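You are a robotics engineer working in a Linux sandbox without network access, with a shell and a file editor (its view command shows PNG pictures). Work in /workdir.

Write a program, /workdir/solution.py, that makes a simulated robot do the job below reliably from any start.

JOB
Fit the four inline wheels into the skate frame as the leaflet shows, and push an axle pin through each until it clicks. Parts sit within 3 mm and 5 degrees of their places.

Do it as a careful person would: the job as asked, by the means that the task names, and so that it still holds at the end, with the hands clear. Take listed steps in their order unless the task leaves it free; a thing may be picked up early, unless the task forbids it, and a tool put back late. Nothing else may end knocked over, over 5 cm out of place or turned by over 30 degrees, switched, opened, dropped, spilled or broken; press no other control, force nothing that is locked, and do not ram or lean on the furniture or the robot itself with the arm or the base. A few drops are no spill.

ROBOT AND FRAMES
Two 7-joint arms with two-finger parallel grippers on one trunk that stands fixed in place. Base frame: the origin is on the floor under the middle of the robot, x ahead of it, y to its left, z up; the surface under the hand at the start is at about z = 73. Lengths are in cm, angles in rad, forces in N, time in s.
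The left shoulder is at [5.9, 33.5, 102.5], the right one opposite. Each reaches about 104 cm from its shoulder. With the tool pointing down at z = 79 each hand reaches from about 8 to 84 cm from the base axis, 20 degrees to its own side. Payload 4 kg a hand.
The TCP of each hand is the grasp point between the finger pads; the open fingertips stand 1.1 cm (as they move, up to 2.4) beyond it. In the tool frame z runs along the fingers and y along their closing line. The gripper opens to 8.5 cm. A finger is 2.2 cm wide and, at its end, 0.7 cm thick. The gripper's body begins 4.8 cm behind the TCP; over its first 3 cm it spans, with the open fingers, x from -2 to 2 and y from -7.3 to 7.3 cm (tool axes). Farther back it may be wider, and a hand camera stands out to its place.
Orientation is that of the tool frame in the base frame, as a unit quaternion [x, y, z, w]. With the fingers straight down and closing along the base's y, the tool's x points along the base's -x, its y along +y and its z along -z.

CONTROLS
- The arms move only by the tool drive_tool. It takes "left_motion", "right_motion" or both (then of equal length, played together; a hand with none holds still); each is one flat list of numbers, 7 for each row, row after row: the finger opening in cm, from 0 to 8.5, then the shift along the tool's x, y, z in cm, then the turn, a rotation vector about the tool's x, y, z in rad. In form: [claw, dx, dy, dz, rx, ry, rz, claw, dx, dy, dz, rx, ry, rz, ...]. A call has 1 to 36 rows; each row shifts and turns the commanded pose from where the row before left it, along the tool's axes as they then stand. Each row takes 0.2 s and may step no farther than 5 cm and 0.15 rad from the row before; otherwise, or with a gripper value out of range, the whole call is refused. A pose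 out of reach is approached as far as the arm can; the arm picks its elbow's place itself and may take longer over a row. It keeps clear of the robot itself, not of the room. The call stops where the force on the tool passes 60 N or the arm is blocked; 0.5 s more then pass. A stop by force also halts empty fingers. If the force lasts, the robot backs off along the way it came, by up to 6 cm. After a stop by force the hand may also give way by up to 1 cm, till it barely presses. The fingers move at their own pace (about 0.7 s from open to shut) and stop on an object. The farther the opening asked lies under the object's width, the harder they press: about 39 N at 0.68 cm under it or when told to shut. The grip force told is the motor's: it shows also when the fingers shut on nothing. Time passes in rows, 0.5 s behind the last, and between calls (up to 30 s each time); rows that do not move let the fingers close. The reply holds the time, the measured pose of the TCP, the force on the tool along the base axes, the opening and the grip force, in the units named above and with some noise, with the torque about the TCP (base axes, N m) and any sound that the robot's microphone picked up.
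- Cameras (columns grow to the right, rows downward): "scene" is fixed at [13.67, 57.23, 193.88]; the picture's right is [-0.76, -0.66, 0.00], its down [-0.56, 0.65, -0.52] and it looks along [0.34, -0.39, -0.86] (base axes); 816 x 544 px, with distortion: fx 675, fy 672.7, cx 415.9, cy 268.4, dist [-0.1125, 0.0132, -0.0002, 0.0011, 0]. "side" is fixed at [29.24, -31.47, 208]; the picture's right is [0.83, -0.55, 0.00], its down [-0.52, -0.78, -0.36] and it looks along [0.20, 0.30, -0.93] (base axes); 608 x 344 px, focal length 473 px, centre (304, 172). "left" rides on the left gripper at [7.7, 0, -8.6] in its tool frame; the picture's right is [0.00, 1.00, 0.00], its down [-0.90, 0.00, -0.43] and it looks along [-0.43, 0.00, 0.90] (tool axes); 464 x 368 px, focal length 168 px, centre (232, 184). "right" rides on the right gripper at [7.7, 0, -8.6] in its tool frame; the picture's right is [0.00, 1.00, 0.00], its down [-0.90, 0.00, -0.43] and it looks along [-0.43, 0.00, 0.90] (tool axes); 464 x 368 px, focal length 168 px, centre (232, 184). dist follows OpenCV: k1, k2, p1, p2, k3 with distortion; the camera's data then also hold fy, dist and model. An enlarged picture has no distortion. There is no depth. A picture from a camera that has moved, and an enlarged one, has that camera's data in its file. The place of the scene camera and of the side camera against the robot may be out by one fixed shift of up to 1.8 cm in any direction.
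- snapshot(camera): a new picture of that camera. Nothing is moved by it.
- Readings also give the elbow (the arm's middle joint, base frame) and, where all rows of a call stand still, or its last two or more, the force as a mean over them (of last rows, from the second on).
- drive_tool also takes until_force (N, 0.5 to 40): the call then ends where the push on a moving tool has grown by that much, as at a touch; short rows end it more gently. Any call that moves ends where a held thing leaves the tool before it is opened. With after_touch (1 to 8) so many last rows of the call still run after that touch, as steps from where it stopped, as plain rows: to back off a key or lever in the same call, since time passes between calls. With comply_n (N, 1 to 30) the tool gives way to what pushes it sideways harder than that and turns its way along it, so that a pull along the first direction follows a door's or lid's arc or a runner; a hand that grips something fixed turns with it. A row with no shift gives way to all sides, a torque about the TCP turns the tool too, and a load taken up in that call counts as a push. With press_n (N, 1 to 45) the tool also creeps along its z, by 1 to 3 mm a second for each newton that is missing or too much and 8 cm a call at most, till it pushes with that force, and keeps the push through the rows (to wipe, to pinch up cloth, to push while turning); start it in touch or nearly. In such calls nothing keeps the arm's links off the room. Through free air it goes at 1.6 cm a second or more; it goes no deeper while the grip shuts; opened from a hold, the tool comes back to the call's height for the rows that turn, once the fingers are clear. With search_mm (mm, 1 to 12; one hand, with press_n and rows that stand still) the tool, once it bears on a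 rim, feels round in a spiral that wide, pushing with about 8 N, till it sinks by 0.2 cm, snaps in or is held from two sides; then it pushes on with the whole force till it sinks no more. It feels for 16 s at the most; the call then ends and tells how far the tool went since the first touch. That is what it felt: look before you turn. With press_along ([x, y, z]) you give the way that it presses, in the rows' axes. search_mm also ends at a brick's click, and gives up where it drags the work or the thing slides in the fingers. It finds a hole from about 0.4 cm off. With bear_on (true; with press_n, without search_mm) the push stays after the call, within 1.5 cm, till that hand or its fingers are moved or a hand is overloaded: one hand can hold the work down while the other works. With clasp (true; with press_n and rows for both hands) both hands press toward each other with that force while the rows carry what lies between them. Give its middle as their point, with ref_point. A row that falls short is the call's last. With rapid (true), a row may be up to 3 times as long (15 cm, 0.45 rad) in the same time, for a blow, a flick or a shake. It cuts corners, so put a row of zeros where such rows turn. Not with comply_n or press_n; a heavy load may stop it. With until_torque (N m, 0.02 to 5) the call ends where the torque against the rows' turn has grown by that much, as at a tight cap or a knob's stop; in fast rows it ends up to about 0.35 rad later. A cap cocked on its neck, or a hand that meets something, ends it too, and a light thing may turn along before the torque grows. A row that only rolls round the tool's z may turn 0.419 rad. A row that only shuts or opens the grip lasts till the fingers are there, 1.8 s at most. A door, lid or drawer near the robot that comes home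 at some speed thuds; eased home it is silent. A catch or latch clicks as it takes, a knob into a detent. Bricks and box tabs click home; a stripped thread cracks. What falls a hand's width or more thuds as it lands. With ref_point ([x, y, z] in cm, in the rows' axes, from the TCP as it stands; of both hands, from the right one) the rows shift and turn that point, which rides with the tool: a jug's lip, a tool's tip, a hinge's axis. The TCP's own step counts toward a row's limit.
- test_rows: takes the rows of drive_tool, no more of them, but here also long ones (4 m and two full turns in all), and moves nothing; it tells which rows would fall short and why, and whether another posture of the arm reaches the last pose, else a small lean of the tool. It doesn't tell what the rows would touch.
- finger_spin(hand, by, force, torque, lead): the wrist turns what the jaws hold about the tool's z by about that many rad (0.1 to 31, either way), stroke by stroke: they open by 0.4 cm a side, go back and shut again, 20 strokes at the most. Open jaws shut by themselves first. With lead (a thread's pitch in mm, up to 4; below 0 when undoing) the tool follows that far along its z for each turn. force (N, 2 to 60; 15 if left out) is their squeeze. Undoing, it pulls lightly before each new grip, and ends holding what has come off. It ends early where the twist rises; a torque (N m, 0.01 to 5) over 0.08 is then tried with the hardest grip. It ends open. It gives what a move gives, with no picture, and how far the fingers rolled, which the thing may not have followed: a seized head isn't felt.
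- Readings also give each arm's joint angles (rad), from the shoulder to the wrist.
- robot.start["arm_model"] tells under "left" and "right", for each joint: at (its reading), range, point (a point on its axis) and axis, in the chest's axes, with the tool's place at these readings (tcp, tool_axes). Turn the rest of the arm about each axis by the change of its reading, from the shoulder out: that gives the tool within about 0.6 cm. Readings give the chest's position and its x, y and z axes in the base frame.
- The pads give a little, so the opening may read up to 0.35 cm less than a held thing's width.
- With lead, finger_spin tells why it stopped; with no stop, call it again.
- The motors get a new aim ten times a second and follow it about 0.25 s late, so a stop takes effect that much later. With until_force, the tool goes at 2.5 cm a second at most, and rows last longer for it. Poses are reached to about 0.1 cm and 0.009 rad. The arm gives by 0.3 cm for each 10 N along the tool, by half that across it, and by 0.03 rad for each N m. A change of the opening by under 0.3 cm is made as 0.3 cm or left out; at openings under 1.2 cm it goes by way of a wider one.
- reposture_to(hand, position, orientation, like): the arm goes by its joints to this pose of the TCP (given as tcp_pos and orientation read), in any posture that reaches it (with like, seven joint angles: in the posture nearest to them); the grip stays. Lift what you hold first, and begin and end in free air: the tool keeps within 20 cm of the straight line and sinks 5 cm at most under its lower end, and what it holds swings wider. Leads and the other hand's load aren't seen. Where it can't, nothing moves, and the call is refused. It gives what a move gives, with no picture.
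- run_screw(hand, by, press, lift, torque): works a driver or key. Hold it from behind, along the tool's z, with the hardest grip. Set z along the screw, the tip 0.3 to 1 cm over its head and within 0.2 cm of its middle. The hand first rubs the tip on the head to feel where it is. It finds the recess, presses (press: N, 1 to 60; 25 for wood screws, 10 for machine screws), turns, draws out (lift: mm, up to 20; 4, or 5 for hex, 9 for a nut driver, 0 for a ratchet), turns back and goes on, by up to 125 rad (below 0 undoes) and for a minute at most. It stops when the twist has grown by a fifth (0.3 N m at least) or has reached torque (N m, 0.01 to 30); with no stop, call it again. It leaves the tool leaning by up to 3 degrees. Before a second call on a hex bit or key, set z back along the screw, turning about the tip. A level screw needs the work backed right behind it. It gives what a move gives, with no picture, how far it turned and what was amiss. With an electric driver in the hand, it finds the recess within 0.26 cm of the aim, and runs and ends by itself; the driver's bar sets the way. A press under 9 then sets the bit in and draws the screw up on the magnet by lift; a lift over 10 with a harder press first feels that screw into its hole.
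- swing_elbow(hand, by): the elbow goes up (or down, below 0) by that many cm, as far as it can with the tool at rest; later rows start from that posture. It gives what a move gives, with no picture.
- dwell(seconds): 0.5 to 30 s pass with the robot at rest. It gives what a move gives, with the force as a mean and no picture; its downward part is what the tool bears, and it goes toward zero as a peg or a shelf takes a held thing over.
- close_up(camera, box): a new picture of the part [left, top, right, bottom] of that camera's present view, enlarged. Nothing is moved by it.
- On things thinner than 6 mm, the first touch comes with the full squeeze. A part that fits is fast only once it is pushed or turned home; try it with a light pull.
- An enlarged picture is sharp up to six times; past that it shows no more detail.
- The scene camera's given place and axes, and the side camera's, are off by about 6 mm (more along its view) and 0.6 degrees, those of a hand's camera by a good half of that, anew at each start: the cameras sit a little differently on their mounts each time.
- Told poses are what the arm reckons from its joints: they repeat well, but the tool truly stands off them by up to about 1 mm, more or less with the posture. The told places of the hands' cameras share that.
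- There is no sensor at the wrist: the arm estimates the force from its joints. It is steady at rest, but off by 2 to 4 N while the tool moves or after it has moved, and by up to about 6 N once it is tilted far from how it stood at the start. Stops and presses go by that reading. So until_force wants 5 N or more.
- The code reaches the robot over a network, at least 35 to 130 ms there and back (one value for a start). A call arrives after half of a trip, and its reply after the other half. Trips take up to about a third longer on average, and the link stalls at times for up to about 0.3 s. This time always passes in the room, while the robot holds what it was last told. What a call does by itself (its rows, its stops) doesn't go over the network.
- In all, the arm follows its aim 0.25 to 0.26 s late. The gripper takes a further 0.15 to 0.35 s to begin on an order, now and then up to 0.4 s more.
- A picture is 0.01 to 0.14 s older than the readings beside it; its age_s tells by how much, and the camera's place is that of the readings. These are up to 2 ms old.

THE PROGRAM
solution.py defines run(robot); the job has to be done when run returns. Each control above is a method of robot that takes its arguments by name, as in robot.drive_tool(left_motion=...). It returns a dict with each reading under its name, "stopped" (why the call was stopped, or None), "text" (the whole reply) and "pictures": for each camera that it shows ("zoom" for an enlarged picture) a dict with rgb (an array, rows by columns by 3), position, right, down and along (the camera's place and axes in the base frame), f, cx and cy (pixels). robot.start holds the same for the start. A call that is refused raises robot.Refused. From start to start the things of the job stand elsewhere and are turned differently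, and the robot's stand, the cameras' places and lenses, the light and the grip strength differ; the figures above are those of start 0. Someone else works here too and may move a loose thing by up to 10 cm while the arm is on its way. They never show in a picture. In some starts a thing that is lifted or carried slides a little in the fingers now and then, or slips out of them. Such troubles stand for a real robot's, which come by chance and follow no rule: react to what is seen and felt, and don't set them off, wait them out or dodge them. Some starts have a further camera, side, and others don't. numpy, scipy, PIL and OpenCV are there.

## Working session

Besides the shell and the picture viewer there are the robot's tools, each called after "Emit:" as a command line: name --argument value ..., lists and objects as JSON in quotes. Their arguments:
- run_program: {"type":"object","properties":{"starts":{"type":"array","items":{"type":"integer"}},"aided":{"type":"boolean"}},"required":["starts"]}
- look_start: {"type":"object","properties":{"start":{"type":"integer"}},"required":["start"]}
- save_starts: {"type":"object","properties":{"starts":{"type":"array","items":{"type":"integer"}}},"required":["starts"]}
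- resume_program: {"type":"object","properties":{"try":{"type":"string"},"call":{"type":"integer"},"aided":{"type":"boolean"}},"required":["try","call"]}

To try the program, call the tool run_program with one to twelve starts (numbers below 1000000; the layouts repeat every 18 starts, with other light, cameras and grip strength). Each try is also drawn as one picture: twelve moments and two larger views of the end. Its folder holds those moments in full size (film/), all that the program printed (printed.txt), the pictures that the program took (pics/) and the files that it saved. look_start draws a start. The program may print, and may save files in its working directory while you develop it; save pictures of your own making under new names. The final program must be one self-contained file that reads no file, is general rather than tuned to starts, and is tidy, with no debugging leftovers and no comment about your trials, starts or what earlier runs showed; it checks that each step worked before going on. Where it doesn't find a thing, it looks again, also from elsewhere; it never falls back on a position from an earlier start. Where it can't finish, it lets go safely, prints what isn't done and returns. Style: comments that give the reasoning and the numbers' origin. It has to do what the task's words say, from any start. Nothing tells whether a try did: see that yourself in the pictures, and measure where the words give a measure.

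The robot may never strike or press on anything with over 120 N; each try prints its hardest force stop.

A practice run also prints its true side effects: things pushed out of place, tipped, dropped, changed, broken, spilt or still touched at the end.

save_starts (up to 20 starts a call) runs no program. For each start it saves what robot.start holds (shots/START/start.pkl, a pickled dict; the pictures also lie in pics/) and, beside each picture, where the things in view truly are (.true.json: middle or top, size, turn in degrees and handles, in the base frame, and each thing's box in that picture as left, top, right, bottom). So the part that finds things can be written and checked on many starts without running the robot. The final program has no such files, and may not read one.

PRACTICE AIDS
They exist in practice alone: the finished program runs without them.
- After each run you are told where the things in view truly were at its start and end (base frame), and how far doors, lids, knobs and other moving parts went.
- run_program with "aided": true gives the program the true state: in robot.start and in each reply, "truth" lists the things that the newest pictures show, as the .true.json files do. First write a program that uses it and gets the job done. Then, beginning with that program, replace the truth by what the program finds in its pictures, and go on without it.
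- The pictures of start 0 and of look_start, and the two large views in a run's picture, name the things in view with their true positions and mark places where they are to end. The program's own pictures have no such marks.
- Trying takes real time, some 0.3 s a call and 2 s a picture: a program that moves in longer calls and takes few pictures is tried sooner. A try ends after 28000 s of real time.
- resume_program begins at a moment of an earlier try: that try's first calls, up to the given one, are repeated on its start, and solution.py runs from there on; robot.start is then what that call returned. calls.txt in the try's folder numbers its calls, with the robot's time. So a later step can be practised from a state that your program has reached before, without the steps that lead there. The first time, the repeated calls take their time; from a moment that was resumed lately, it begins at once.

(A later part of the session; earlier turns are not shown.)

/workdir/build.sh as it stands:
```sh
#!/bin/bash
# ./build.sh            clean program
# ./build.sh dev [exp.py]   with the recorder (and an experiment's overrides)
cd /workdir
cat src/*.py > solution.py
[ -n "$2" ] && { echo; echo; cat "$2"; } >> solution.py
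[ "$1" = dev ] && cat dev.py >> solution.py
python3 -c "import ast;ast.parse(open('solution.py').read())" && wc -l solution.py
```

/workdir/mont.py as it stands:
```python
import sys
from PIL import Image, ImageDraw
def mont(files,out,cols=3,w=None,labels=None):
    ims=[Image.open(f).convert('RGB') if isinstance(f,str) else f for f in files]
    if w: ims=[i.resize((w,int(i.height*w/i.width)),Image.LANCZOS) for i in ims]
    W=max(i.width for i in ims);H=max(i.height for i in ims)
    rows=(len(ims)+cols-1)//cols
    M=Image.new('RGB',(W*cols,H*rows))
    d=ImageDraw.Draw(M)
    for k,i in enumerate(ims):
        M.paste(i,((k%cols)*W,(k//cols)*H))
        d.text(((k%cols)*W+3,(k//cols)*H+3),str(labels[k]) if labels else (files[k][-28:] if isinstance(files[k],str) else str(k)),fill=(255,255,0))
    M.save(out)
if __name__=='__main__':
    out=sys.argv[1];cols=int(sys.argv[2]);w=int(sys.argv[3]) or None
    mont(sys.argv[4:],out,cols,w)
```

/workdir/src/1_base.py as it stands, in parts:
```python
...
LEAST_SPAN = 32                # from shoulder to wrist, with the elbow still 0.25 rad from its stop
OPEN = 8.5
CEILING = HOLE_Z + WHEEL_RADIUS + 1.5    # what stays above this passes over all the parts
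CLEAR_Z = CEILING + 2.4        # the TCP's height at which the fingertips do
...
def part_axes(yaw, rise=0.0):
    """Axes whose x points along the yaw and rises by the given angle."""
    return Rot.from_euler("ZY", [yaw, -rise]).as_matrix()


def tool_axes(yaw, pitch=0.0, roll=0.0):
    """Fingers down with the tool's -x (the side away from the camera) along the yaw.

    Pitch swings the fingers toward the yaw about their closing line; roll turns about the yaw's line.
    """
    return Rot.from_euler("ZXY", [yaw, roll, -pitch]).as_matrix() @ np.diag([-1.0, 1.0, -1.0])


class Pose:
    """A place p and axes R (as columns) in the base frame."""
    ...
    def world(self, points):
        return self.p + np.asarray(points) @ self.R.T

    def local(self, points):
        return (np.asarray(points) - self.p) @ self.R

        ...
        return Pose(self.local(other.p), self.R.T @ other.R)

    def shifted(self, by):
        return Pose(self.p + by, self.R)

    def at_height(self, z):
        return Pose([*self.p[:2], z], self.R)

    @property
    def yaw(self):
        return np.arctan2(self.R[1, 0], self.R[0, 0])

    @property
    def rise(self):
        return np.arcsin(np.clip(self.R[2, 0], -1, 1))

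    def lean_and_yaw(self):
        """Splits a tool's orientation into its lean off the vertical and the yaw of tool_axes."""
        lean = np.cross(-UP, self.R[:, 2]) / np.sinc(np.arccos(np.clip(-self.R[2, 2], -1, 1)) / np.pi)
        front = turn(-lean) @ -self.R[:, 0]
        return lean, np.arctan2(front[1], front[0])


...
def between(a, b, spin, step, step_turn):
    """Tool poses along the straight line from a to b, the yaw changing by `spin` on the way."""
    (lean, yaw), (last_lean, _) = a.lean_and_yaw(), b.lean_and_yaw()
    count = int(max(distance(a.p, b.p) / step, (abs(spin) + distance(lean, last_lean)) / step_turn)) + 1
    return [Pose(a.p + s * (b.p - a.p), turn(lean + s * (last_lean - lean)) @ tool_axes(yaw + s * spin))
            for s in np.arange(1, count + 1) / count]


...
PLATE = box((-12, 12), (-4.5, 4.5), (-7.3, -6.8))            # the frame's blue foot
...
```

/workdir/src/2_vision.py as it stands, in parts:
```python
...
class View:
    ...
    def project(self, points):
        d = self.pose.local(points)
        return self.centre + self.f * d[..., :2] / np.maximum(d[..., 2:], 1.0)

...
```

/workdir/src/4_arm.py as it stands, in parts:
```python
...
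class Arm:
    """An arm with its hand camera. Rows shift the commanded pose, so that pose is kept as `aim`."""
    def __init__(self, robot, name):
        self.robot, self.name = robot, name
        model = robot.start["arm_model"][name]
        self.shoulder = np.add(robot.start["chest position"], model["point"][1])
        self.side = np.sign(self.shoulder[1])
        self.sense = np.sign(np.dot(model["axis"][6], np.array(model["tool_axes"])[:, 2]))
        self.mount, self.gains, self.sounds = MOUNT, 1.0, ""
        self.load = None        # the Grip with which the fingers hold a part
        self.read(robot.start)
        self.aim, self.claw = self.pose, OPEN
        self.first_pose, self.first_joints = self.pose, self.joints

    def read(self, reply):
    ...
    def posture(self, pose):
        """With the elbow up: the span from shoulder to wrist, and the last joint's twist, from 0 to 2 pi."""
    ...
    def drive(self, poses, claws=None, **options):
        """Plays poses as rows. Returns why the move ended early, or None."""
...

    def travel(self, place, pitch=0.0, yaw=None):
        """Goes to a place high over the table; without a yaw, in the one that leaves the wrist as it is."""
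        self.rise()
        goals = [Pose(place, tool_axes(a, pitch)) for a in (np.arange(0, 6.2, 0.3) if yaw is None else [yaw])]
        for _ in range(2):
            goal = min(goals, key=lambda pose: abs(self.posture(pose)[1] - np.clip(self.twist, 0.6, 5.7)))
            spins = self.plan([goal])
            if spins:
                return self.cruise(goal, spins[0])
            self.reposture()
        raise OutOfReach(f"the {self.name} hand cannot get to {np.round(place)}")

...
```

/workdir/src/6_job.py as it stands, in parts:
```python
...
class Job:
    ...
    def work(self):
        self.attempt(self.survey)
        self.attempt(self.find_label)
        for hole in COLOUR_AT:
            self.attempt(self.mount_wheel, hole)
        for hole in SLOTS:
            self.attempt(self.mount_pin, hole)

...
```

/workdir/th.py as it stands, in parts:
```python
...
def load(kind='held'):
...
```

View /workdir/runs/032_start111/film.png

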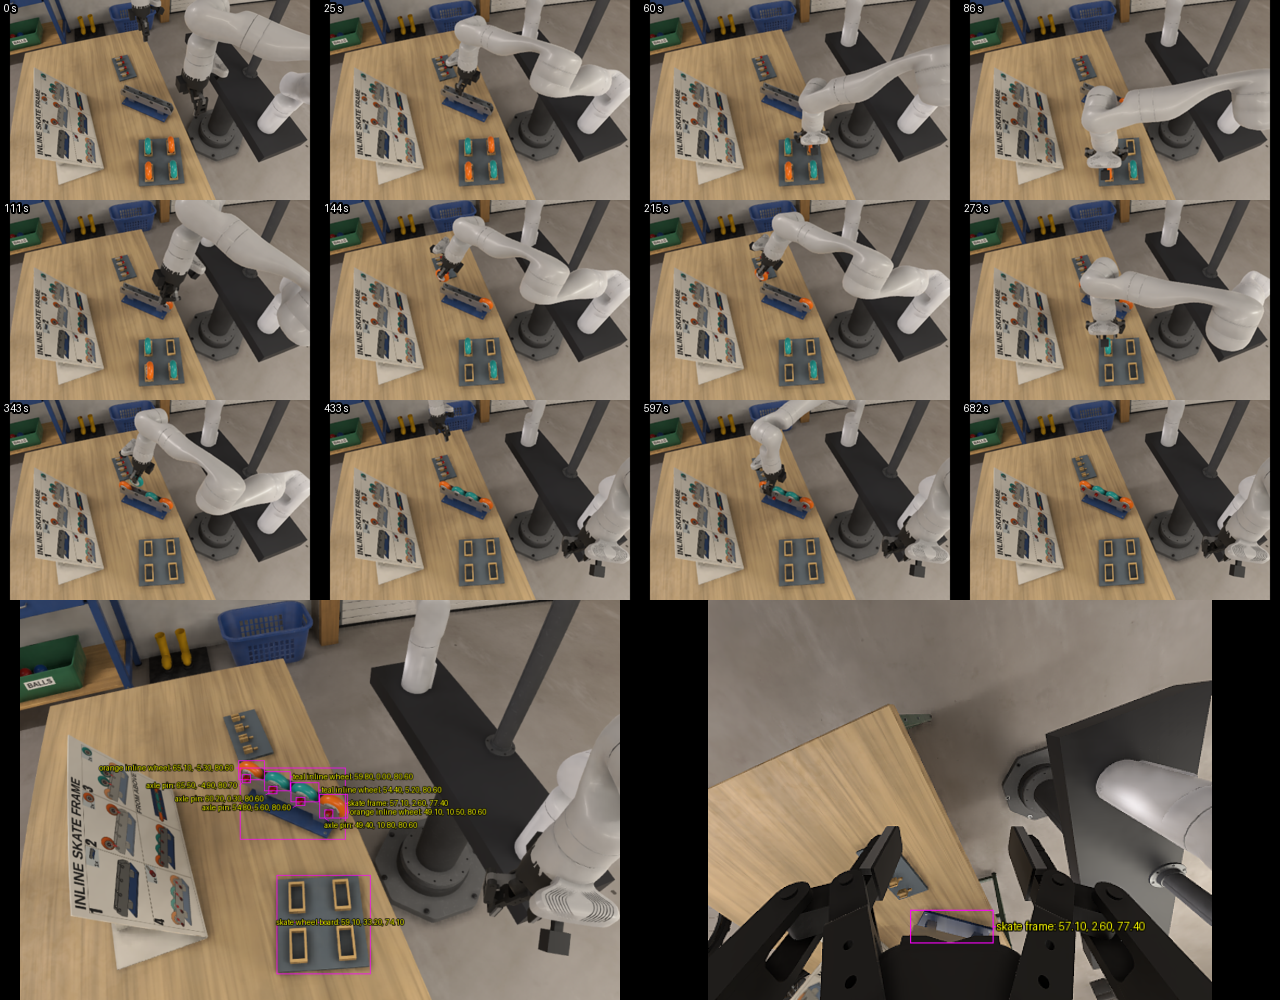

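```bash
cd /workdir && cat > /tmp/q5.py <<'E'
import pickle,sys,numpy as np
from scipy.spatial.transform import Rotation as Rot
start,log=pickle.load(open(sys.argv[1]+'/log.pkl','rb'))
h=sys.argv[2]
m=start['arm_model'][h]
print(m['range'], np.round(m['point'][:2],1), start['chest position'])
prev=None
for i,(n,k,r) in enumerate(log):
    if isinstance(r,str): print(i,n,r[:100]); continue
    if n in('drive_tool','reposture_to') and (h+'_motion' in k or k.get('hand')==h):
        j=np.array(r[h+'_joint angles'])
        if prev is None or abs(j-prev).max()>0.25:
            R=Rot.from_quat(r[h+'_orientation']).as_matrix()
            print(i,n[:5],'t%.0f'%r['t'],np.round(r[h+'_tcp_pos']),'z',np.round(R[:2,2],2),'J',np.round(j,2),'elb',np.round(r[h+'_elbow']))
            prev=j
E
python3 /tmp/q5.py runs/032_start111 left | cut -c1-200; python3 rp.py runs/032_start111 -q 2>&1 | grep -v " test " | cut -c1-170 | sed -n 1,70p
```

```text
[[-3.05433, 3.05433], [-2.19911, 2.19911], [-3.05433, 3.05433], [0.03491, 2.53073], [-3.05433, 3.05433], [-2.04204, 2.04204], [-3.05433, 3.05433]] [[  6.   33.  -12.8]
 [  6.4  32.6   0. ]] [-0.01, 0.02, 102.5]
3 drive t2 [ 55.  24. 104.] z [ 0.26 -0.  ] J [ 2.48 -0.8   1.48  1.6   1.02  1.47  2.14] elb [ 30.  50. 132.]
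23 drive t18 [69. 16. 88.] z [-0.    0.01] J [ 3.06 -1.11  2.18  0.86  0.84  1.48 -1.39] elb [ 44.  34. 121.]
31 drive t25 [57.  4. 88.] z [ 0.1 -0.1] J [ 3.02 -1.06  1.85  1.42  1.08  1.27 -0.41] elb [ 42.  36. 123.]
43 drive t48 [53. 29. 88.] z [0. 0.] J [ 2.61 -0.74  2.2   1.69  0.68  1.06 -1.97] elb [ 31.  46. 134.]
56 drive t68 [49. 11. 91.] z [ 0.01 -0.  ] J [ 2.89 -0.97  1.74  1.61  0.98  1.41 -0.48] elb [ 40.  40. 127.]
71 drive t86 [65. 37. 88.] z [0. 0.] J [ 2.62 -0.97  2.2   1.22  0.76  1.31 -1.67] elb [ 37.  49. 127.]
86 drive t111 [ 55.  24. 104.] z [0.25 0.01] J [ 2.54 -1.    1.27  1.6   1.21  1.7   1.91] elb [ 36.  52. 126.]
91 drive t116 [67. 40. 90.] z [-0.  0.] J [ 2.53 -1.24  1.62  1.08  1.26  1.69  1.45] elb [ 39.  55. 117.]
94 drive t120 [64. 38. 90.] z [-0.  0.] J [ 2.52 -1.1   1.82  1.21  1.05  1.52 -0.58] elb [ 37.  54. 122.]
97 drive t124 [65. 37. 88.] z [0. 0.] J [ 2.59 -1.04  2.05  1.2   0.89  1.38 -1.78] elb [ 37.  51. 124.]
123 drive t144 [65. -4. 91.] z [ 0.34 -0.33] J [ 3.04 -1.14  1.75  1.39  1.36  1.05 -0.54] elb [ 44.  36. 120.]
127 drive t150 [ 55.  24. 104.] z [ 0.26 -0.  ] J [ 2.54 -1.    1.26  1.6   1.21  1.7   2.02] elb [ 35.  52. 126.]
155 drive t158 [65. -4. 91.] z [ 0.33 -0.33] J [ 3.05 -1.14  1.76  1.38  1.34  1.05 -0.52] elb [ 44.  35. 121.]
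159 drive t164 [ 55.  24. 104.] z [0.25 0.  ] J [ 2.54 -1.    1.26  1.59  1.21  1.7   2.02] elb [ 35.  52. 126.]
187 drive t172 [65. -4. 91.] z [ 0.34 -0.33] J [ 3.04 -1.13  1.77  1.38  1.34  1.04 -0.53] elb [ 44.  35. 121.]
191 drive t178 [ 55.  24. 104.] z [ 0.25 -0.  ] J [ 2.54 -0.99  1.27  1.59  1.2   1.7   2.03] elb [ 35.  52. 126.]
219 drive t186 [65. -4. 91.] z [ 0.34 -0.32] J [ 3.05 -1.13  1.77  1.38  1.34  1.04 -0.52] elb [ 44.  35. 121.]
223 drive t192 [ 55.  24. 104.] z [0.26 0.  ] J [ 2.54 -0.99  1.27  1.6   1.21  1.7   2.02] elb [ 35.  52. 126.]
239 drive t198 [65. -4. 91.] z [ 0.34 -0.33] J [ 3.04 -1.13  1.78  1.38  1.33  1.03 -0.52] elb [ 44.  35. 121.]
243 drive t204 [ 55.  24. 104.] z [ 0.26 -0.  ] J [ 2.54 -1.    1.27  1.6   1.21  1.7   2.02] elb [ 35.  52. 126.]
271 drive t212 [65. -4. 91.] z [ 0.34 -0.33] J [ 3.05 -1.12  1.79  1.38  1.32  1.02 -0.51] elb [ 44.  35. 121.]
316 drive t238 [56. 39. 88.] z [0.   0.01] J [ 2.32 -1.06  1.75  1.59  1.06  1.41 -1.96] elb [ 32.  59. 124.]
327 drive t256 [55.  5. 91.] z [-0. -0.] J [ 3.06 -1.2   1.55  1.3   1.22  1.68 -0.47] elb [ 45.  35. 118.]
342 drive t273 [62. 27. 88.] z [ 0. -0.] J [ 2.66 -1.12  1.8   1.32  1.08  1.48 -2.07] elb [ 40.  49. 121.]
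365 drive t292 [60.  1. 91.] z [ 0.19 -0.19] J [ 3.02 -1.22  1.54  1.39  1.36  1.42 -0.52] elb [ 45.  37. 118.]
386 drive t298 [56. 24. 91.] z [0. 0.] J [ 2.63 -1.1   1.63  1.51  1.1   1.54 -1.43] elb [ 39.  50. 122.]
389 drive t301 [63. 27. 91.] z [ 0.02 -0.15] J [ 2.57 -1.1   1.75  1.31  0.96  1.42 -2.12] elb [ 38.  52. 122.]
398 drive t314 [64. 24. 90.] z [-0.  0.] J [ 2.78 -1.03  1.97  1.22  0.92  1.44 -2.75] elb [ 40.  44. 125.]
401 drive t318 [61. 26. 90.] z [-0.  0.] J [ 2.66 -1.17  1.63  1.36  1.17  1.6  -0.92] elb [ 41.  50. 120.]
404 drive t322 [63. 27. 88.] z [-0.  0.] J [ 2.68 -1.1   1.84  1.3   1.04  1.46 -2.12] elb [ 40.  48. 122.]
427 drive t342 [60.  1. 91.] z [ 0.2  -0.19] J [ 3.02 -1.21  1.56  1.39  1.35  1.41 -0.51] elb [ 45.  37. 118.]
475 drive t360 [56. 24. 91.] z [-0.01 -0.01] J [ 2.63 -1.04  1.71  1.52  1.02  1.48 -1.41] elb [ 38.  50. 124.]
478 drive t363 [62. 27. 91.] z [ 0.02 -0.01] J [ 2.67 -1.    1.9   1.33  0.94  1.41 -2.13] elb [ 38.  48. 126.]
487 drive t376 [63. 24. 90.] z [ 0.   -0.01] J [ 2.78 -0.98  2.06  1.23  0.84  1.38 -2.72] elb [ 39.  44. 126.]
490 drive t381 [60. 26. 90.] z [ 0.   -0.01] J [ 2.65 -1.12  1.7   1.37  1.1   1.53 -0.9 ] elb [ 40.  50. 121.]
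493 drive t385 [63. 27. 88.] z [-0. -0.] J [ 2.69 -1.05  1.94  1.31  0.96  1.4  -2.09] elb [ 39.  47. 124.]
512 drive t405 [60.  1. 91.] z [ 0.15 -0.15] J [ 3.06 -1.17  1.64  1.31  1.26  1.42 -0.46] elb [ 44.  35. 120.]
540 drive t425 [ 35.  50. 102.] z [-0.   -0.01] J [ 1.55 -0.8   1.27  1.86  0.75  1.57 -1.45] elb [  6.  63. 132.]
== survey () #0 t0
== find_label () #18 t4.8
  #26 label_contrast 10.29 truth [np.True_]
== mount_wheel (-11.25,) #26 t17.9
  relocate [ 0.  -1.5  0. ] 0 strain 28->20 crowd 0.0->0.0
== mount_wheel (11.25,) #70 t80.9
  #82 t99.8 left [64.97, 37.08, 91.45] F[0.9, -0.4, 2.0] o0.0 g27.5 rows8  stopped in row 8 (left hand): the held thing left the tool; the commanded pose is now the measu
Trouble: the part has slipped out of the left hand.
== mount_wheel (11.25,) #83 t99.8
  #96 locate_wheel orange [64.66 37.1  77.36] [-13.6  11.5] sup 0.77 | err [-0.04 -0.1  -0.04] 0.4 tilt 99
Trouble: the frame is not where it was seen.
== mount_wheel (11.25,) #225 t191.5
== mount_wheel (-3.75,) #315 t232.1
== mount_wheel (3.75,) #341 t268.2
Trouble: the left hand finds no way to its goal.
== mount_wheel (3.75,) #395 t311.0
  #403 locate_wheel teal [62.56 27.03 77.55] [168.9   0.3] sup 0.69 | err [-0.04 -0.07  0.15] -0.1 tilt 90
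  #440 t349.7 left [59.76, 0.65, 86.37] F[-0.4, 1.3, 2.3] o2.4 g38.9 rows10 14 stopped in row 8 (left hand): the force on the tool changed by as much as was asked; the co
Trouble: the wheel stuck above its seat.
== mount_wheel (3.75,) #441 t351.4
Trouble: the left hand finds no way to its goal.
== mount_wheel (3.75,) #484 t373.5
  #492 locate_wheel teal [62.52 26.9  77.49] [168.9  -0.2] sup 0.70 | err [-0.08 -0.1   0.09] 0.9 tilt 90
== mount_pin (-11.25,) #539 t419.5
  #569 gap 2.26
  #573 t481.7 right [49.66, 11.06, 83.2] F[-1.9, -3.8, 1.9] o4.51 g14.5 rows12   snap
  #578 gap 0.03
== mount_pin (-3.75,) #578 t491.1
  #597 t524.5 right [57.76, 8.77, 81.98] F[-2.7, -2.9, 0.6] o1.56 g38.7 rows9 8 stopped in row 9 (right hand): the force on the tool changed by as much as was asked; the 
  #604 gap 1.89
  #610 t548.6 right [55.07, 5.91, 83.22] F[-1.2, -4.6, 2.9] o4.51 g38.3 rows2   snap
  #614 gap 0.03
== mount_pin (3.75,) #614 t552.1
  #634 t586.8 right [63.23, 3.71, 81.84] F[-2.0, -1.0, -0.3] o1.56 g38.7 rows9 8 stopped in row 8 (right hand): the force on the tool changed by as much as was asked; the
  #641 gap 1.89
  #646 t605.6 right [60.33, 0.95, 83.18] F[-2.5, -2.1, 2.5] o4.51 g14.7 rows12   snap
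  #651 gap 0.03
== mount_pin (11.25,) #651 t615.0
  #670 t649.3 right [68.32, -1.45, 82.07] F[-0.5, -0.6, -0.9] o1.56 g38.6 rows9 8 stopped in row 9 (right hand): the force on the tool changed by as much as was asked; th
  #677 gap 2.19
  #682 t667.5 right [65.62, -4.6, 83.11] F[-3.3, -2.7, 3.5] o4.6 g18.3 rows12   snap
  #687 gap 0.03
All four wheels are in the frame and all four pins have clicked home.
```

```bash
cd /workdir; ls shots | tr '\n' ' '; cat > post.py <<'E'
import pickle,sys,glob,numpy as np
np.set_printoptions(precision=2,suppress=True,linewidth=200)
seen=set()
for f in sorted(glob.glob('shots/*/start.pkl'),key=lambda f:int(f.split('/')[1]))+sorted(glob.glob('runs/032*/log.pkl')):
    s=pickle.load(open(f,'rb'))
    if isinstance(s,tuple): s=s[0]
    n=f.split('/')[1]
    if len(sys.argv)>1 and (not n.isdigit() or int(n)<int(sys.argv[1])): continue
    print(n[-6:].rjust(6),np.array(s['left_joint angles']),np.round(s['left_tcp_pos']),'|',np.array(s['right_joint angles']),np.round(s['right_tcp_pos']))
E
python3 post.py
```

```text
0 1 10 11 12 13 14 15 16 17 2 3 4 5 6 7 8 9      0 [-0.11  0.37 -0.47  1.5   0.17  1.31  2.77] [ 49.  24. 103.] | [-0.25  0.56 -0.87  1.48  0.43  1.3   2.48] [ 51. -20.  99.]
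     1 [-0.33  0.5  -0.87  1.52  0.39  1.31  2.56] [ 49.  23. 101.] | [-0.01  0.35 -0.7   1.41  0.23  1.46  2.46] [ 44. -13. 108.]
     2 [-0.12  0.37 -0.5   1.42  0.17  1.4   2.76] [ 49.  23. 106.] | [ 0.11  0.35 -0.57  1.37  0.19  1.47  2.47] [ 44. -12. 108.]
     3 [-0.35  0.41 -0.84  1.4   0.3   1.46  2.67] [ 49.  24. 107.] | [-0.04  0.34 -0.7   1.44  0.21  1.44  2.48] [ 44. -14. 107.]
     4 [-0.31  0.38 -0.71  1.51  0.25  1.35  2.72] [ 48.  25. 104.] | [ 0.31  0.37 -0.33  1.4   0.12  1.39  2.5 ] [ 45. -10. 105.]
     5 [-0.36  0.5  -0.76  1.48  0.35  1.3   2.71] [ 52.  28. 100.] | [ 0.13  0.59 -0.58  1.21  0.31  1.42  2.47] [ 53. -11. 102.]
     6 [-0.12  0.48 -0.62  1.47  0.28  1.29  2.61] [ 51.  20. 100.] | [-0.52  0.69 -1.06  1.39  0.6   1.4   2.6 ] [ 55. -30. 100.]
     7 [-0.54  0.31 -0.88  1.44  0.24  1.5   2.81] [ 46.  29. 110.] | [ 0.    0.6  -0.7   1.33  0.38  1.35  2.45] [ 53. -13. 100.]
     8 [ 0.33  0.49 -0.42  1.44  0.2   1.26  2.37] [46.  6. 99.] | [-0.73  0.59 -1.43  1.51  0.59  1.54  2.45] [ 46. -29. 106.]
     9 [-0.73  0.61 -1.12  1.5   0.55  1.38  2.71] [ 51.  36. 101.] | [-0.06  0.56 -0.7   1.4   0.36  1.31  2.49] [ 52. -16.  99.]
    10 [ 0.12  0.59 -0.57  1.23  0.31  1.41  2.48] [ 53.  11. 102.] | [-0.59  0.57 -1.26  1.51  0.55  1.45  2.45] [ 48. -26. 104.]
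    11 [-0.03  0.29 -0.63  1.42  0.17  1.49  2.54] [ 43.  16. 110.] | [-0.65  0.65 -1.4   1.55  0.64  1.49  2.37] [ 47. -27. 103.]
    12 [ 0.32  0.39 -0.38  1.3   0.14  1.47  2.46] [ 45.   8. 107.] | [ 0.52  0.55  1.    1.49 -0.46  1.36 -2.63] [ 53. -37. 100.]
    13 [ 0.05  0.5  -0.47  1.38  0.23  1.32  2.61] [ 52.  17. 101.] | [-0.68  0.7  -1.44  1.62  0.7   1.45  2.32] [ 47. -27. 101.]
    14 [ 0.65  0.59  1.09  1.46 -0.53  1.4  -2.69] [ 54.  32. 100.] | [-0.05  0.36 -0.73  1.49  0.24  1.39  2.45] [ 44. -14. 105.]
    15 [-0.56  0.51 -1.12  1.55  0.47  1.37  2.53] [ 48.  26. 103.] | [ 0.22  0.38 -0.46  1.37  0.17  1.43  2.46] [ 45. -10. 106.]
    16 [ 0.38  0.61  1.03  1.48 -0.52  1.35 -2.45] [53. 44. 99.] | [ 0.76  0.3  -0.01  1.36  0.    1.48  2.38] [ 38.  -3. 109.]
    17 [-0.34  0.48 -0.73  1.47  0.32  1.32  2.73] [ 51.  27. 101.] | [ 0.01  0.35 -0.65  1.51  0.21  1.35  2.47] [ 44. -14. 104.]
art100 [ 0.13  0.4  -0.58  1.41  0.22  1.4   2.42] [ 45.  11. 105.] | [-0.58  0.59 -1.23  1.57  0.56  1.39  2.44] [ 48. -26. 101.]
art101 [-0.18  0.5  -0.72  1.48  0.34  1.29  2.57] [ 50.  20. 100.] | [-0.12  0.33 -0.78  1.45  0.23  1.46  2.49] [ 43. -16. 108.]
art102 [ 0.09  0.5  -0.46  1.28  0.22  1.41  2.6 ] [ 52.  15. 104.] | [-0.7   0.69 -1.45  1.61  0.69  1.46  2.33] [ 47. -28. 101.]
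art103 [ 0.19  0.63 -0.53  1.22  0.3   1.37  2.45] [ 54.   9. 100.] | [-0.78  0.69 -1.52  1.63  0.69  1.49  2.35] [ 46. -30. 102.]
art104 [-0.14  0.32 -0.44  1.46  0.14  1.4   2.83] [ 48.  25. 106.] | [ 0.3   0.38 -0.39  1.27  0.14  1.52  2.47] [ 45.  -9. 109.]
art105 [ 0.54  0.45  0.95  1.35 -0.36  1.52 -2.76] [ 52.  35. 107.] | [ 0.19  0.36 -0.47  1.4   0.16  1.42  2.48] [ 45. -11. 106.]
art106 [ 0.59  0.48  1.17  1.51 -0.44  1.45 -2.55] [ 49.  40. 104.] | [ 0.18  0.36 -0.49  1.4   0.17  1.42  2.47] [ 45. -11. 106.]
art107 [-0.37  0.41 -0.87  1.39  0.32  1.48  2.65] [ 49.  24. 108.] | [-0.07  0.33 -0.72  1.47  0.22  1.42  2.48] [ 43. -15. 107.]
art108 [-0.16  0.38 -0.5   1.58  0.19  1.23  2.77] [ 49.  24. 100.] | [-0.27  0.55 -0.95  1.37  0.44  1.45  2.48] [ 51. -20. 104.]
art109 [-0.4   0.48 -0.88  1.6   0.39  1.25  2.59] [48. 25. 99.] | [-0.02  0.36 -0.72  1.45  0.24  1.42  2.44] [ 44. -14. 107.]
art110 [-0.84  0.09 -0.04  1.64  0.    1.41 -2.34] [ 30.  58. 108.] | [-0.31  0.51 -0.93  1.39  0.4   1.44  2.53] [ 50. -21. 105.]
art111 [ 2.38 -0.83  1.43  1.63  0.82  1.64  2.19] [ 47.  28. 103.] | [ 0.01  0.55 -0.65  1.3   0.33  1.4   2.51] [ 52. -15. 102.]
```

Emit:
save_starts --starts '[200,201,202,203,204,205,206,207,208,209,210,211,212,213,214,215,216,217,218,219]'

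```text
shots/200: start.pkl, pics/000_scene.true.json, pics/000_right.true.json, pics/000_left.true.json, pics/000_side.true.json
shots/201: start.pkl, pics/000_scene.true.json, pics/000_right.true.json, pics/000_left.true.json, pics/000_side.true.json
shots/202: start.pkl, pics/000_scene.true.json, pics/000_right.true.json, pics/000_left.true.json, pics/000_side.true.json
shots/203: start.pkl, pics/000_scene.true.json, pics/000_right.true.json, pics/000_left.true.json, pics/000_side.true.json
shots/204: start.pkl, pics/000_scene.true.json, pics/000_right.true.json, pics/000_left.true.json, pics/000_side.true.json
shots/205: start.pkl, pics/000_scene.true.json, pics/000_right.true.json, pics/000_left.true.json, pics/000_side.true.json
shots/206: start.pkl, pics/000_scene.true.json, pics/000_right.true.json, pics/000_left.true.json, pics/000_side.true.json
shots/207: start.pkl, pics/000_scene.true.json, pics/000_right.true.json, pics/000_left.true.json, pics/000_side.true.json
shots/208: start.pkl, pics/000_scene.true.json, pics/000_right.true.json, pics/000_left.true.json, pics/000_side.true.json
shots/209: start.pkl, pics/000_scene.true.json, pics/000_right.true.json, pics/000_left.true.json, pics/000_side.true.json
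shots/210: start.pkl, pics/000_scene.true.json, pics/000_right.true.json, pics/000_left.true.json, pics/000_side.true.json
shots/211: start.pkl, pics/000_scene.true.json, pics/000_right.true.json, pics/000_left.true.json, pics/000_side.true.json
shots/212: start.pkl, pics/000_scene.true.json, pics/000_right.true.json, pics/000_left.true.json, pics/000_side.true.json
shots/213: start.pkl, pics/000_scene.true.json, pics/000_right.true.json, pics/000_left.true.json, pics/000_side.true.json
shots/214: start.pkl, pics/000_scene.true.json, pics/000_right.true.json, pics/000_left.true.json, pics/000_side.true.json
shots/215: start.pkl, pics/000_scene.true.json, pics/000_right.true.json, pics/000_left.true.json, pics/000_side.true.json
shots/216: start.pkl, pics/000_scene.true.json, pics/000_right.true.json, pics/000_left.true.json, pics/000_side.true.json
shots/217: start.pkl, pics/000_scene.true.json, pics/000_right.true.json, pics/000_left.true.json, pics/000_side.true.json
shots/218: start.pkl, pics/000_scene.true.json, pics/000_right.true.json, pics/000_left.true.json, pics/000_side.true.json
shots/219: start.pkl, pics/000_scene.true.json, pics/000_right.true.json, pics/000_left.true.json, pics/000_side.true.json
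```

Emit:
save_starts --starts '[220,221,222,223,224,225,226,227,228,229,230,231,232,233,234,235,236,237,238,239]'

```text
shots/220: start.pkl, pics/000_scene.true.json, pics/000_right.true.json, pics/000_left.true.json, pics/000_side.true.json
shots/221: start.pkl, pics/000_scene.true.json, pics/000_right.true.json, pics/000_left.true.json, pics/000_side.true.json
shots/222: start.pkl, pics/000_scene.true.json, pics/000_right.true.json, pics/000_left.true.json, pics/000_side.true.json
shots/223: start.pkl, pics/000_scene.true.json, pics/000_right.true.json, pics/000_left.true.json, pics/000_side.true.json
shots/224: start.pkl, pics/000_scene.true.json, pics/000_right.true.json, pics/000_left.true.json, pics/000_side.true.json
shots/225: start.pkl, pics/000_scene.true.json, pics/000_right.true.json, pics/000_left.true.json, pics/000_side.true.json
shots/226: start.pkl, pics/000_scene.true.json, pics/000_right.true.json, pics/000_left.true.json, pics/000_side.true.json
shots/227: start.pkl, pics/000_scene.true.json, pics/000_right.true.json, pics/000_left.true.json, pics/000_side.true.json
shots/228: start.pkl, pics/000_scene.true.json, pics/000_right.true.json, pics/000_left.true.json, pics/000_side.true.json
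shots/229: start.pkl, pics/000_scene.true.json, pics/000_right.true.json, pics/000_left.true.json, pics/000_side.true.json
shots/230: start.pkl, pics/000_scene.true.json, pics/000_right.true.json, pics/000_left.true.json, pics/000_side.true.json
shots/231: start.pkl, pics/000_scene.true.json, pics/000_right.true.json, pics/000_left.true.json, pics/000_side.true.json
shots/232: start.pkl, pics/000_scene.true.json, pics/000_right.true.json, pics/000_left.true.json, pics/000_side.true.json
shots/233: start.pkl, pics/000_scene.true.json, pics/000_right.true.json, pics/000_left.true.json, pics/000_side.true.json
shots/234: start.pkl, pics/000_scene.true.json, pics/000_right.true.json, pics/000_left.true.json, pics/000_side.true.json
shots/235: start.pkl, pics/000_scene.true.json, pics/000_right.true.json, pics/000_left.true.json, pics/000_side.true.json
shots/236: start.pkl, pics/000_scene.true.json, pics/000_right.true.json, pics/000_left.true.json, pics/000_side.true.json
shots/237: start.pkl, pics/000_scene.true.json, pics/000_right.true.json, pics/000_left.true.json, pics/000_side.true.json
shots/238: start.pkl, pics/000_scene.true.json, pics/000_right.true.json, pics/000_left.true.json, pics/000_side.true.json
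shots/239: start.pkl, pics/000_scene.true.json, pics/000_right.true.json, pics/000_left.true.json, pics/000_side.true.json
```

Emit:
save_starts --starts '[240,241,242,243,244,245,246,247,248,249,250,251,252,253,254,255,256,257,258,259]'

```text
shots/240: start.pkl, pics/000_scene.true.json, pics/000_right.true.json, pics/000_left.true.json, pics/000_side.true.json
shots/241: start.pkl, pics/000_scene.true.json, pics/000_right.true.json, pics/000_left.true.json, pics/000_side.true.json
shots/242: start.pkl, pics/000_scene.true.json, pics/000_right.true.json, pics/000_left.true.json, pics/000_side.true.json
shots/243: start.pkl, pics/000_scene.true.json, pics/000_right.true.json, pics/000_left.true.json, pics/000_side.true.json
shots/244: start.pkl, pics/000_scene.true.json, pics/000_right.true.json, pics/000_left.true.json, pics/000_side.true.json
shots/245: start.pkl, pics/000_scene.true.json, pics/000_right.true.json, pics/000_left.true.json, pics/000_side.true.json
shots/246: start.pkl, pics/000_scene.true.json, pics/000_right.true.json, pics/000_left.true.json, pics/000_side.true.json
shots/247: start.pkl, pics/000_scene.true.json, pics/000_right.true.json, pics/000_left.true.json, pics/000_side.true.json
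shots/248: start.pkl, pics/000_scene.true.json, pics/000_right.true.json, pics/000_left.true.json, pics/000_side.true.json
shots/249: start.pkl, pics/000_scene.true.json, pics/000_right.true.json, pics/000_left.true.json, pics/000_side.true.json
shots/250: start.pkl, pics/000_scene.true.json, pics/000_right.true.json, pics/000_left.true.json, pics/000_side.true.json
shots/251: start.pkl, pics/000_scene.true.json, pics/000_right.true.json, pics/000_left.true.json, pics/000_side.true.json
shots/252: start.pkl, pics/000_scene.true.json, pics/000_right.true.json, pics/000_left.true.json, pics/000_side.true.json
shots/253: start.pkl, pics/000_scene.true.json, pics/000_right.true.json, pics/000_left.true.json, pics/000_side.true.json
shots/254: start.pkl, pics/000_scene.true.json, pics/000_right.true.json, pics/000_left.true.json, pics/000_side.true.json
shots/255: start.pkl, pics/000_scene.true.json, pics/000_right.true.json, pics/000_left.true.json, pics/000_side.true.json
shots/256: start.pkl, pics/000_scene.true.json, pics/000_right.true.json, pics/000_left.true.json, pics/000_side.true.json
shots/257: start.pkl, pics/000_scene.true.json, pics/000_right.true.json, pics/000_left.true.json, pics/000_side.true.json
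shots/258: start.pkl, pics/000_scene.true.json, pics/000_right.true.json, pics/000_left.true.json, pics/000_side.true.json
shots/259: start.pkl, pics/000_scene.true.json, pics/000_right.true.json, pics/000_left.true.json, pics/000_side.true.json
```

```bash
cd /workdir; python3 - <<'E'
import pickle,numpy as np
np.set_printoptions(precision=1,suppress=True,linewidth=200)
L=[];odd=0
for n in range(200,260):
    s=pickle.load(open(f'shots/{n}/start.pkl','rb'))
    for h in('left','right'):
        j=np.array(s[h+'_joint angles']); p=np.array(s[h+'_tcp_pos']); o=np.array(s[h+'_orientation'])
        if abs(j[0])>0.8 or j[1]<0.2 or abs(j[2])>1.55 or abs(j[4])>0.8 or j[5]<1.1 or p[0]<38 or abs(o[1])<0.999:
            print(n,n%18,h,j,np.round(p),np.round(s[h+'_elbow']),o)
        L.append(np.r_[p,np.array(s['arm_model'][h]['point'][1])*[1,np.sign(s['arm_model'][h]['point'][1][1]),1]+s['chest position']])
    d=np.linalg.norm(np.subtract(s['left_tcp_pos'],s['right_tcp_pos']))
    if d<22: print(n,'hands',round(d))
L=np.array(L); print(L.min(0),L.max(0))
E
```

```text
200 2 left [-0.8  0.1 -0.   1.6  0.   1.4 -2.3] [ 30.  58. 108.] [  8.  36. 144.] [0. 1. 0. 0.]
214 16 right [ 0.7  0.3 -0.1  1.5  0.   1.3  2.3] [ 38.  -3. 102.] [ 17. -25. 142.] [0. 1. 0. 0.]
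225 9 left [-0.1  0.2 -0.5  1.6  0.1  1.4  2.7] [ 41.  21. 108.] [ 13.  34. 144.] [-0.  1. -0.  0.]
232 16 left [-0.9  0.5 -1.4  1.6  0.5  1.4  2.6] [ 44.  32. 104.] [ 18.  50. 139.] [ 0.  1. -0.  0.]
249 15 right [ 0.6  0.3 -0.2  1.5  0.1  1.3  2.4] [ 37.  -5. 105.] [ 16. -27. 143.] [0. 1. 0. 0.]
250 16 left [-0.9  0.6 -1.5  1.5  0.6  1.6  2.5] [ 45.  31. 108.] [ 20.  50. 138.] [-0.  1. -0.  0.]
250 16 right [ 0.7  0.3 -0.1  1.4  0.   1.4  2.4] [ 37.  -4. 108.] [ 15. -26. 143.] [0. 1. 0. 0.]
[ 30.2 -40.   98.8   5.6  33.3 102.5] [ 57.5  58.1 109.5   6.4  33.6 102.5]
```

```bash
cd /workdir && python3 - <<'E'
import pickle,glob,numpy as np
np.set_printoptions(precision=2,suppress=True,linewidth=200)
for pat in ('runs/032_start10*','runs/032_start110','runs/031*','runs/030*','runs/028*'):
    J=[]
    for d in glob.glob(pat):
        s,log=pickle.load(open(d+'/log.pkl','rb'))
        J+=[r[h+'_joint angles'] for n,k,r in log if n=='drive_tool' and not isinstance(r,str) for h in('left','right')]
    J=np.array(J); print(pat[5:],J.min(0),J.max(0))
E
cat > exp.py <<'E'
def run(robot):
    def show(tag, r):
        for h in ("left", "right"):
            print(tag, h, "t", r["t"], np.round(r[h + "_tcp_pos"]), r[h + "_joint angles"], np.round(r[h + "_elbow"]), r.get("stopped"))
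    for name in ("left", "right"):
        arm = Arm(robot, name)
        home = Pose(arm.shoulder + [36, 0, 2], tool_axes(np.pi))
        try:
            show("direct", robot.reposture_to(hand=name, position=home.p.tolist(), like=[0, 0.14, 0, 1.71, 0, 1.29, 0],
                                     orientation=Rot.from_matrix(home.R).as_quat().tolist()))
        except robot.Refused as e:
            print("refused", e)
E
./build.sh x exp.py
```

```text
032_start10* [-1.59  0.09 -1.52  0.34 -0.8  -0.01 -2.93] [1.18 1.24 1.11 1.97 1.13 1.62 2.91]
032_start110 [-1.1   0.09 -1.02  0.47 -0.39  0.87 -2.96] [0.54 1.23 0.51 1.86 0.93 1.52 2.54]
031* [-1.58  0.09 -1.47  0.27 -2.25 -0.39 -2.93] [1.59 1.47 1.59 2.24 1.06 1.87 2.97]
030* [-1.57 -0.5  -1.8   0.49 -2.31 -1.66 -2.78] [1.61 1.45 1.62 2.53 2.36 1.93 3.06]
028* [-1.58  0.09 -1.52  0.43 -2.47 -1.75 -3.06] [1.71 1.6  2.09 2.39 2.78 1.59 2.81]
1589 solution.py
```

Emit:
run_program --starts '[111]' --aided true

```text
start 111: the program ran to its end; ended at 15 s after 2 calls; force stops 0; side effects: none; picture: runs/036_start111/film.png
truly, at the start (base frame, cm): skate frame middle [57.3, 4.4, 77.4], turned 136.0 degrees; orange inline wheel middle [65.1, 37.1, 77.4], turned -104.0 degrees; teal inline wheel middle [55.7, 39.4, 77.4], turned -104.0 degrees; teal inline wheel middle [62.6, 27.0, 77.4], turned -104.0 degrees; orange inline wheel middle [53.3, 29.3, 77.4], turned -104.0 degrees; axle pin middle [63.7, -19.4, 75.3], turned -86.0 degrees; axle pin middle [64.1, -24.2, 75.3], turned -86.0 degrees; axle pin middle [64.5, -29.0, 75.3], turned -86.0 degrees; axle pin middle [64.9, -33.8, 75.3], turned -86.0 degrees; skate wheel board middle [59.2, 33.2, 74.1], turned -104.0 degrees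; axle pin board middle [63.1, -26.7, 74.2], turned -86.0 degrees
truly, at the end (base frame, cm): skate frame middle [57.3, 4.4, 77.4], turned 136.0 degrees; orange inline wheel middle [65.1, 37.1, 77.4], turned -104.0 degrees; teal inline wheel middle [55.7, 39.4, 77.4], turned -104.0 degrees; teal inline wheel middle [62.6, 27.0, 77.4], turned -104.0 degrees; orange inline wheel middle [53.3, 29.3, 77.4], turned -104.0 degrees; axle pin middle [63.7, -19.4, 75.3], turned -86.0 degrees; axle pin middle [64.1, -24.2, 75.3], turned -86.0 degrees; axle pin middle [64.5, -29.0, 75.3], turned -86.0 degrees; axle pin middle [64.9, -33.8, 75.3], turned -86.0 degrees; skate wheel board middle [59.2, 33.2, 74.1], turned -104.0 degrees; axle pin board middle [63.1, -26.7, 74.2], turned -86.0 degrees
direct left t 7.1 [ 42.  33. 104.] [0.059, 0.147, 0.059, 1.703, -0.007, 1.293, -0.002] [ 12.  33. 144.] None
direct right t 7.1 [ 52. -15. 102.] [0.005, 0.552, -0.646, 1.299, 0.326, 1.395, 2.506] [ 28. -33. 139.] None
direct left t 15.1 [ 42.  33. 104.] [0.059, 0.147, 0.059, 1.703, -0.007, 1.293, 0.0] [ 12.  33. 144.] None
direct right t 15.1 [ 42. -34. 105.] [-0.021, 0.136, -0.003, 1.716, 0.002, 1.29, 0.016] [ 12. -34. 144.] None
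```

```bash
cd /workdir; cat > /tmp/q6.py <<'E'
import pickle,sys,numpy as np
src=''.join(open(f'/workdir/src/{n}').read() for n in ['1_base.py','2_vision.py','3_finders.py','4_arm.py','5_grips.py','6_job.py'])
exec(src)
start,log=pickle.load(open(sys.argv[1]+'/log.pkl','rb'))
class Done(BaseException): pass
class R:
    class Refused(Exception): pass
    def __init__(s): s.start=start; s.i=0
    def __getattr__(s,name):
        def call(**kw):
            if s.i>int(sys.argv[3]): raise Done
            n,k,r=log[s.i]; s.i+=1
            assert n==name,(n,name)
            return r
        return call
rb=R()
_ff=fit_frame; _fit=fit; cnt=[None]
def fit(*a):
    r=_fit(*a); cnt[0]=r[1]; return r
def fit_frame(view,guess,cap,holes=()):
    fr,sh=_ff(view,guess,cap,holes)
    if rb.i>=int(sys.argv[2]) and cap<1:
        print(rb.i,np.round(fr.p,2),round(sh,2),cnt[0].tolist())
        if rb.i<=int(sys.argv[2])+3:
            im=np.uint8(view.rgb.clip(0,255))[...,::-1].copy()
            for p in view.project(fr.world(PLATE)): cv2.circle(im,tuple(np.int32(p)),3,(0,255,0),1)
            cv2.imwrite('/workdir/v/ff.png',im)
    return fr,sh
try: Job(rb).work()
except Done: pass
E
python3 /tmp/q6.py runs/032_start111 124 275
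```

```text
Trouble: the part has slipped out of the left hand.
125 [57.32  2.88 80.59] 0.53 [[8, 8], [0, 0], [13, 13]]
157 [57.31  2.89 80.61] 0.4 [[6, 6], [0, 0], [13, 13]]
189 [57.32  2.88 80.6 ] 0.53 [[8, 8], [0, 0], [12, 12]]
221 [57.39  2.9  80.6 ] 0.53 [[8, 8], [0, 0], [13, 13]]
Trouble: the frame is not where it was seen.
241 [57.35  2.85 80.6 ] 0.33 [[5, 5], [0, 0], [13, 13]]
273 [57.37  2.9  80.6 ] 0.73 [[11, 11], [0, 0], [13, 13]]
```

View /workdir/v/ff.png

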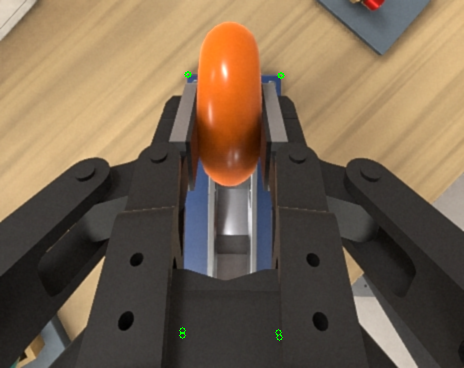

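```bash
cd /workdir && cp -r src old/v3 && cat > /tmp/q7.py <<'E'
import pickle,sys,numpy as np,io,contextlib
src=''.join(open(f'/workdir/old/v3/{n}').read() for n in ['1_base.py','2_vision.py','3_finders.py','4_arm.py','5_grips.py','6_job.py'])
exec(src)
_ff=fit_frame; _fit=fit; cnt=[None]
def fit(*a):
    r=_fit(*a); cnt[0]=r[1]; return r
class R:
    class Refused(Exception): pass
    def __init__(s): s.start=start; s.i=0
    def __getattr__(s,name):
        def call(**kw):
            n,k,r=log[s.i]; s.i+=1
            assert n==name,(n,name)
            return r
        return call
def fit_frame(view,guess,cap,holes=()):
    fr,sh=_ff(view,guess,cap,holes)
    if cap<1:
        t=[t for t in log[rb.i-1][2].get('truth',[]) if t['name']=='skate frame']
        e=max(abs(fr.local(Pose([*t[0]['centre'][:2],80.6],part_axes(np.radians(t[0]['yaw']))).p)[:2])) if t else -1
        out.append((rb.i,round(sh,2),int(cnt[0][0,1]),int(cnt[0][1:3,1].sum()),round(float(e),2)))
    return fr,sh
for d in sys.argv[1:]:
    start,log=pickle.load(open(d+'/log.pkl','rb')); rb=R(); out=[]
    with contextlib.redirect_stdout(io.StringIO()): Job(rb).work()
    print(d[-3:],len(out),'weak',[(i,float(s),a,b,e) for i,s,a,b,e in out if s<0.62 or a<25 or b<6 or e>0.25],flush=True)
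E
(python3 /tmp/q7.py runs/032_start10[0-5] > /tmp/o1 2>&1 &) ; python3 /tmp/q7.py runs/032_start10[6-9] runs/032_start110 > /tmp/o2 2>&1; sleep 25; cat /tmp/o1 /tmp/o2 | cut -c1-300
```

```text
100 23 weak [(23, 1.0, 79, 0, 0.09), (79, 0.73, 11, 14, 0.07)]
101 24 weak [(25, 1.0, 79, 0, 0.07), (54, 1.0, 16, 15, 0.04)]
102 23 weak [(23, 0.99, 82, 0, 0.12)]
103 22 weak [(23, 1.0, 81, 0, 0.02)]
104 21 weak [(23, 1.0, 80, 0, 0.1)]
105 23 weak [(24, 0.95, 76, 0, 0.04)]
106 23 weak [(25, 1.0, 82, 0, 0.09)]
107 23 weak [(23, 1.0, 82, 0, 0.06)]
108 24 weak [(24, 1.0, 80, 0, 0.08), (68, 0.33, 7, 34, 0.13), (93, 1.0, 18, 16, 0.02)]
109 22 weak [(23, 1.0, 78, 0, 0.03)]
110 21 weak [(24, 0.99, 83, 2, 0.06)]
```

```bash
cd /workdir && python3 - <<'E'
p='src/4_arm.py'; s=open(p).read()
s=s.replace("        self.first_pose, self.first_joints = self.pose, self.joints\n","")
a=s.index("    @property\n    def flipped"); b=s.index("    def travel(")
s=s[:a]+'''    @property
    def flipped(self):
        """Whether shoulder, elbow or wrist is bent the other way, where the joints' stops cut into the arm's reach."""
        return min(self.joints[1], self.joints[5]) < 0 or abs(self.joints[2]) > 2.2

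    def reposture(self):
        """Takes up the home posture. The hand swings about, so it first goes to that place, high over the table."""
        home = Pose(self.shoulder + HOME, tool_axes(np.pi))
        self.drive(between(self.aim, Pose(home.p, self.aim.R), 0, 3.0, 0.13))
        self.read(self.robot.reposture_to(hand=self.name, position=home.p.tolist(), like=HOME_JOINTS,
                                          orientation=Rot.from_matrix(home.R).as_quat().tolist()))
        self.aim = self.pose

'''+s[b:]
open(p,'w').write(s)
p='src/1_base.py'; s=open(p).read()
s=s.replace("OPEN = 8.5\n","""# A TCP place, from the shoulder, and the joint angles that reach it with the elbow up and no joint near a stop.
HOME, HOME_JOINTS = np.array([36, 0, 2]), [0, 0.14, 0, 1.71, 0, 1.29, 0]
OPEN = 8.5
""")
open(p,'w').write(s)
E
grep -n "first_" src/*.py; awk 'length>120{print FILENAME": "FNR}' src/*.py; ./build.sh dev
```

```text
1613 solution.py
```

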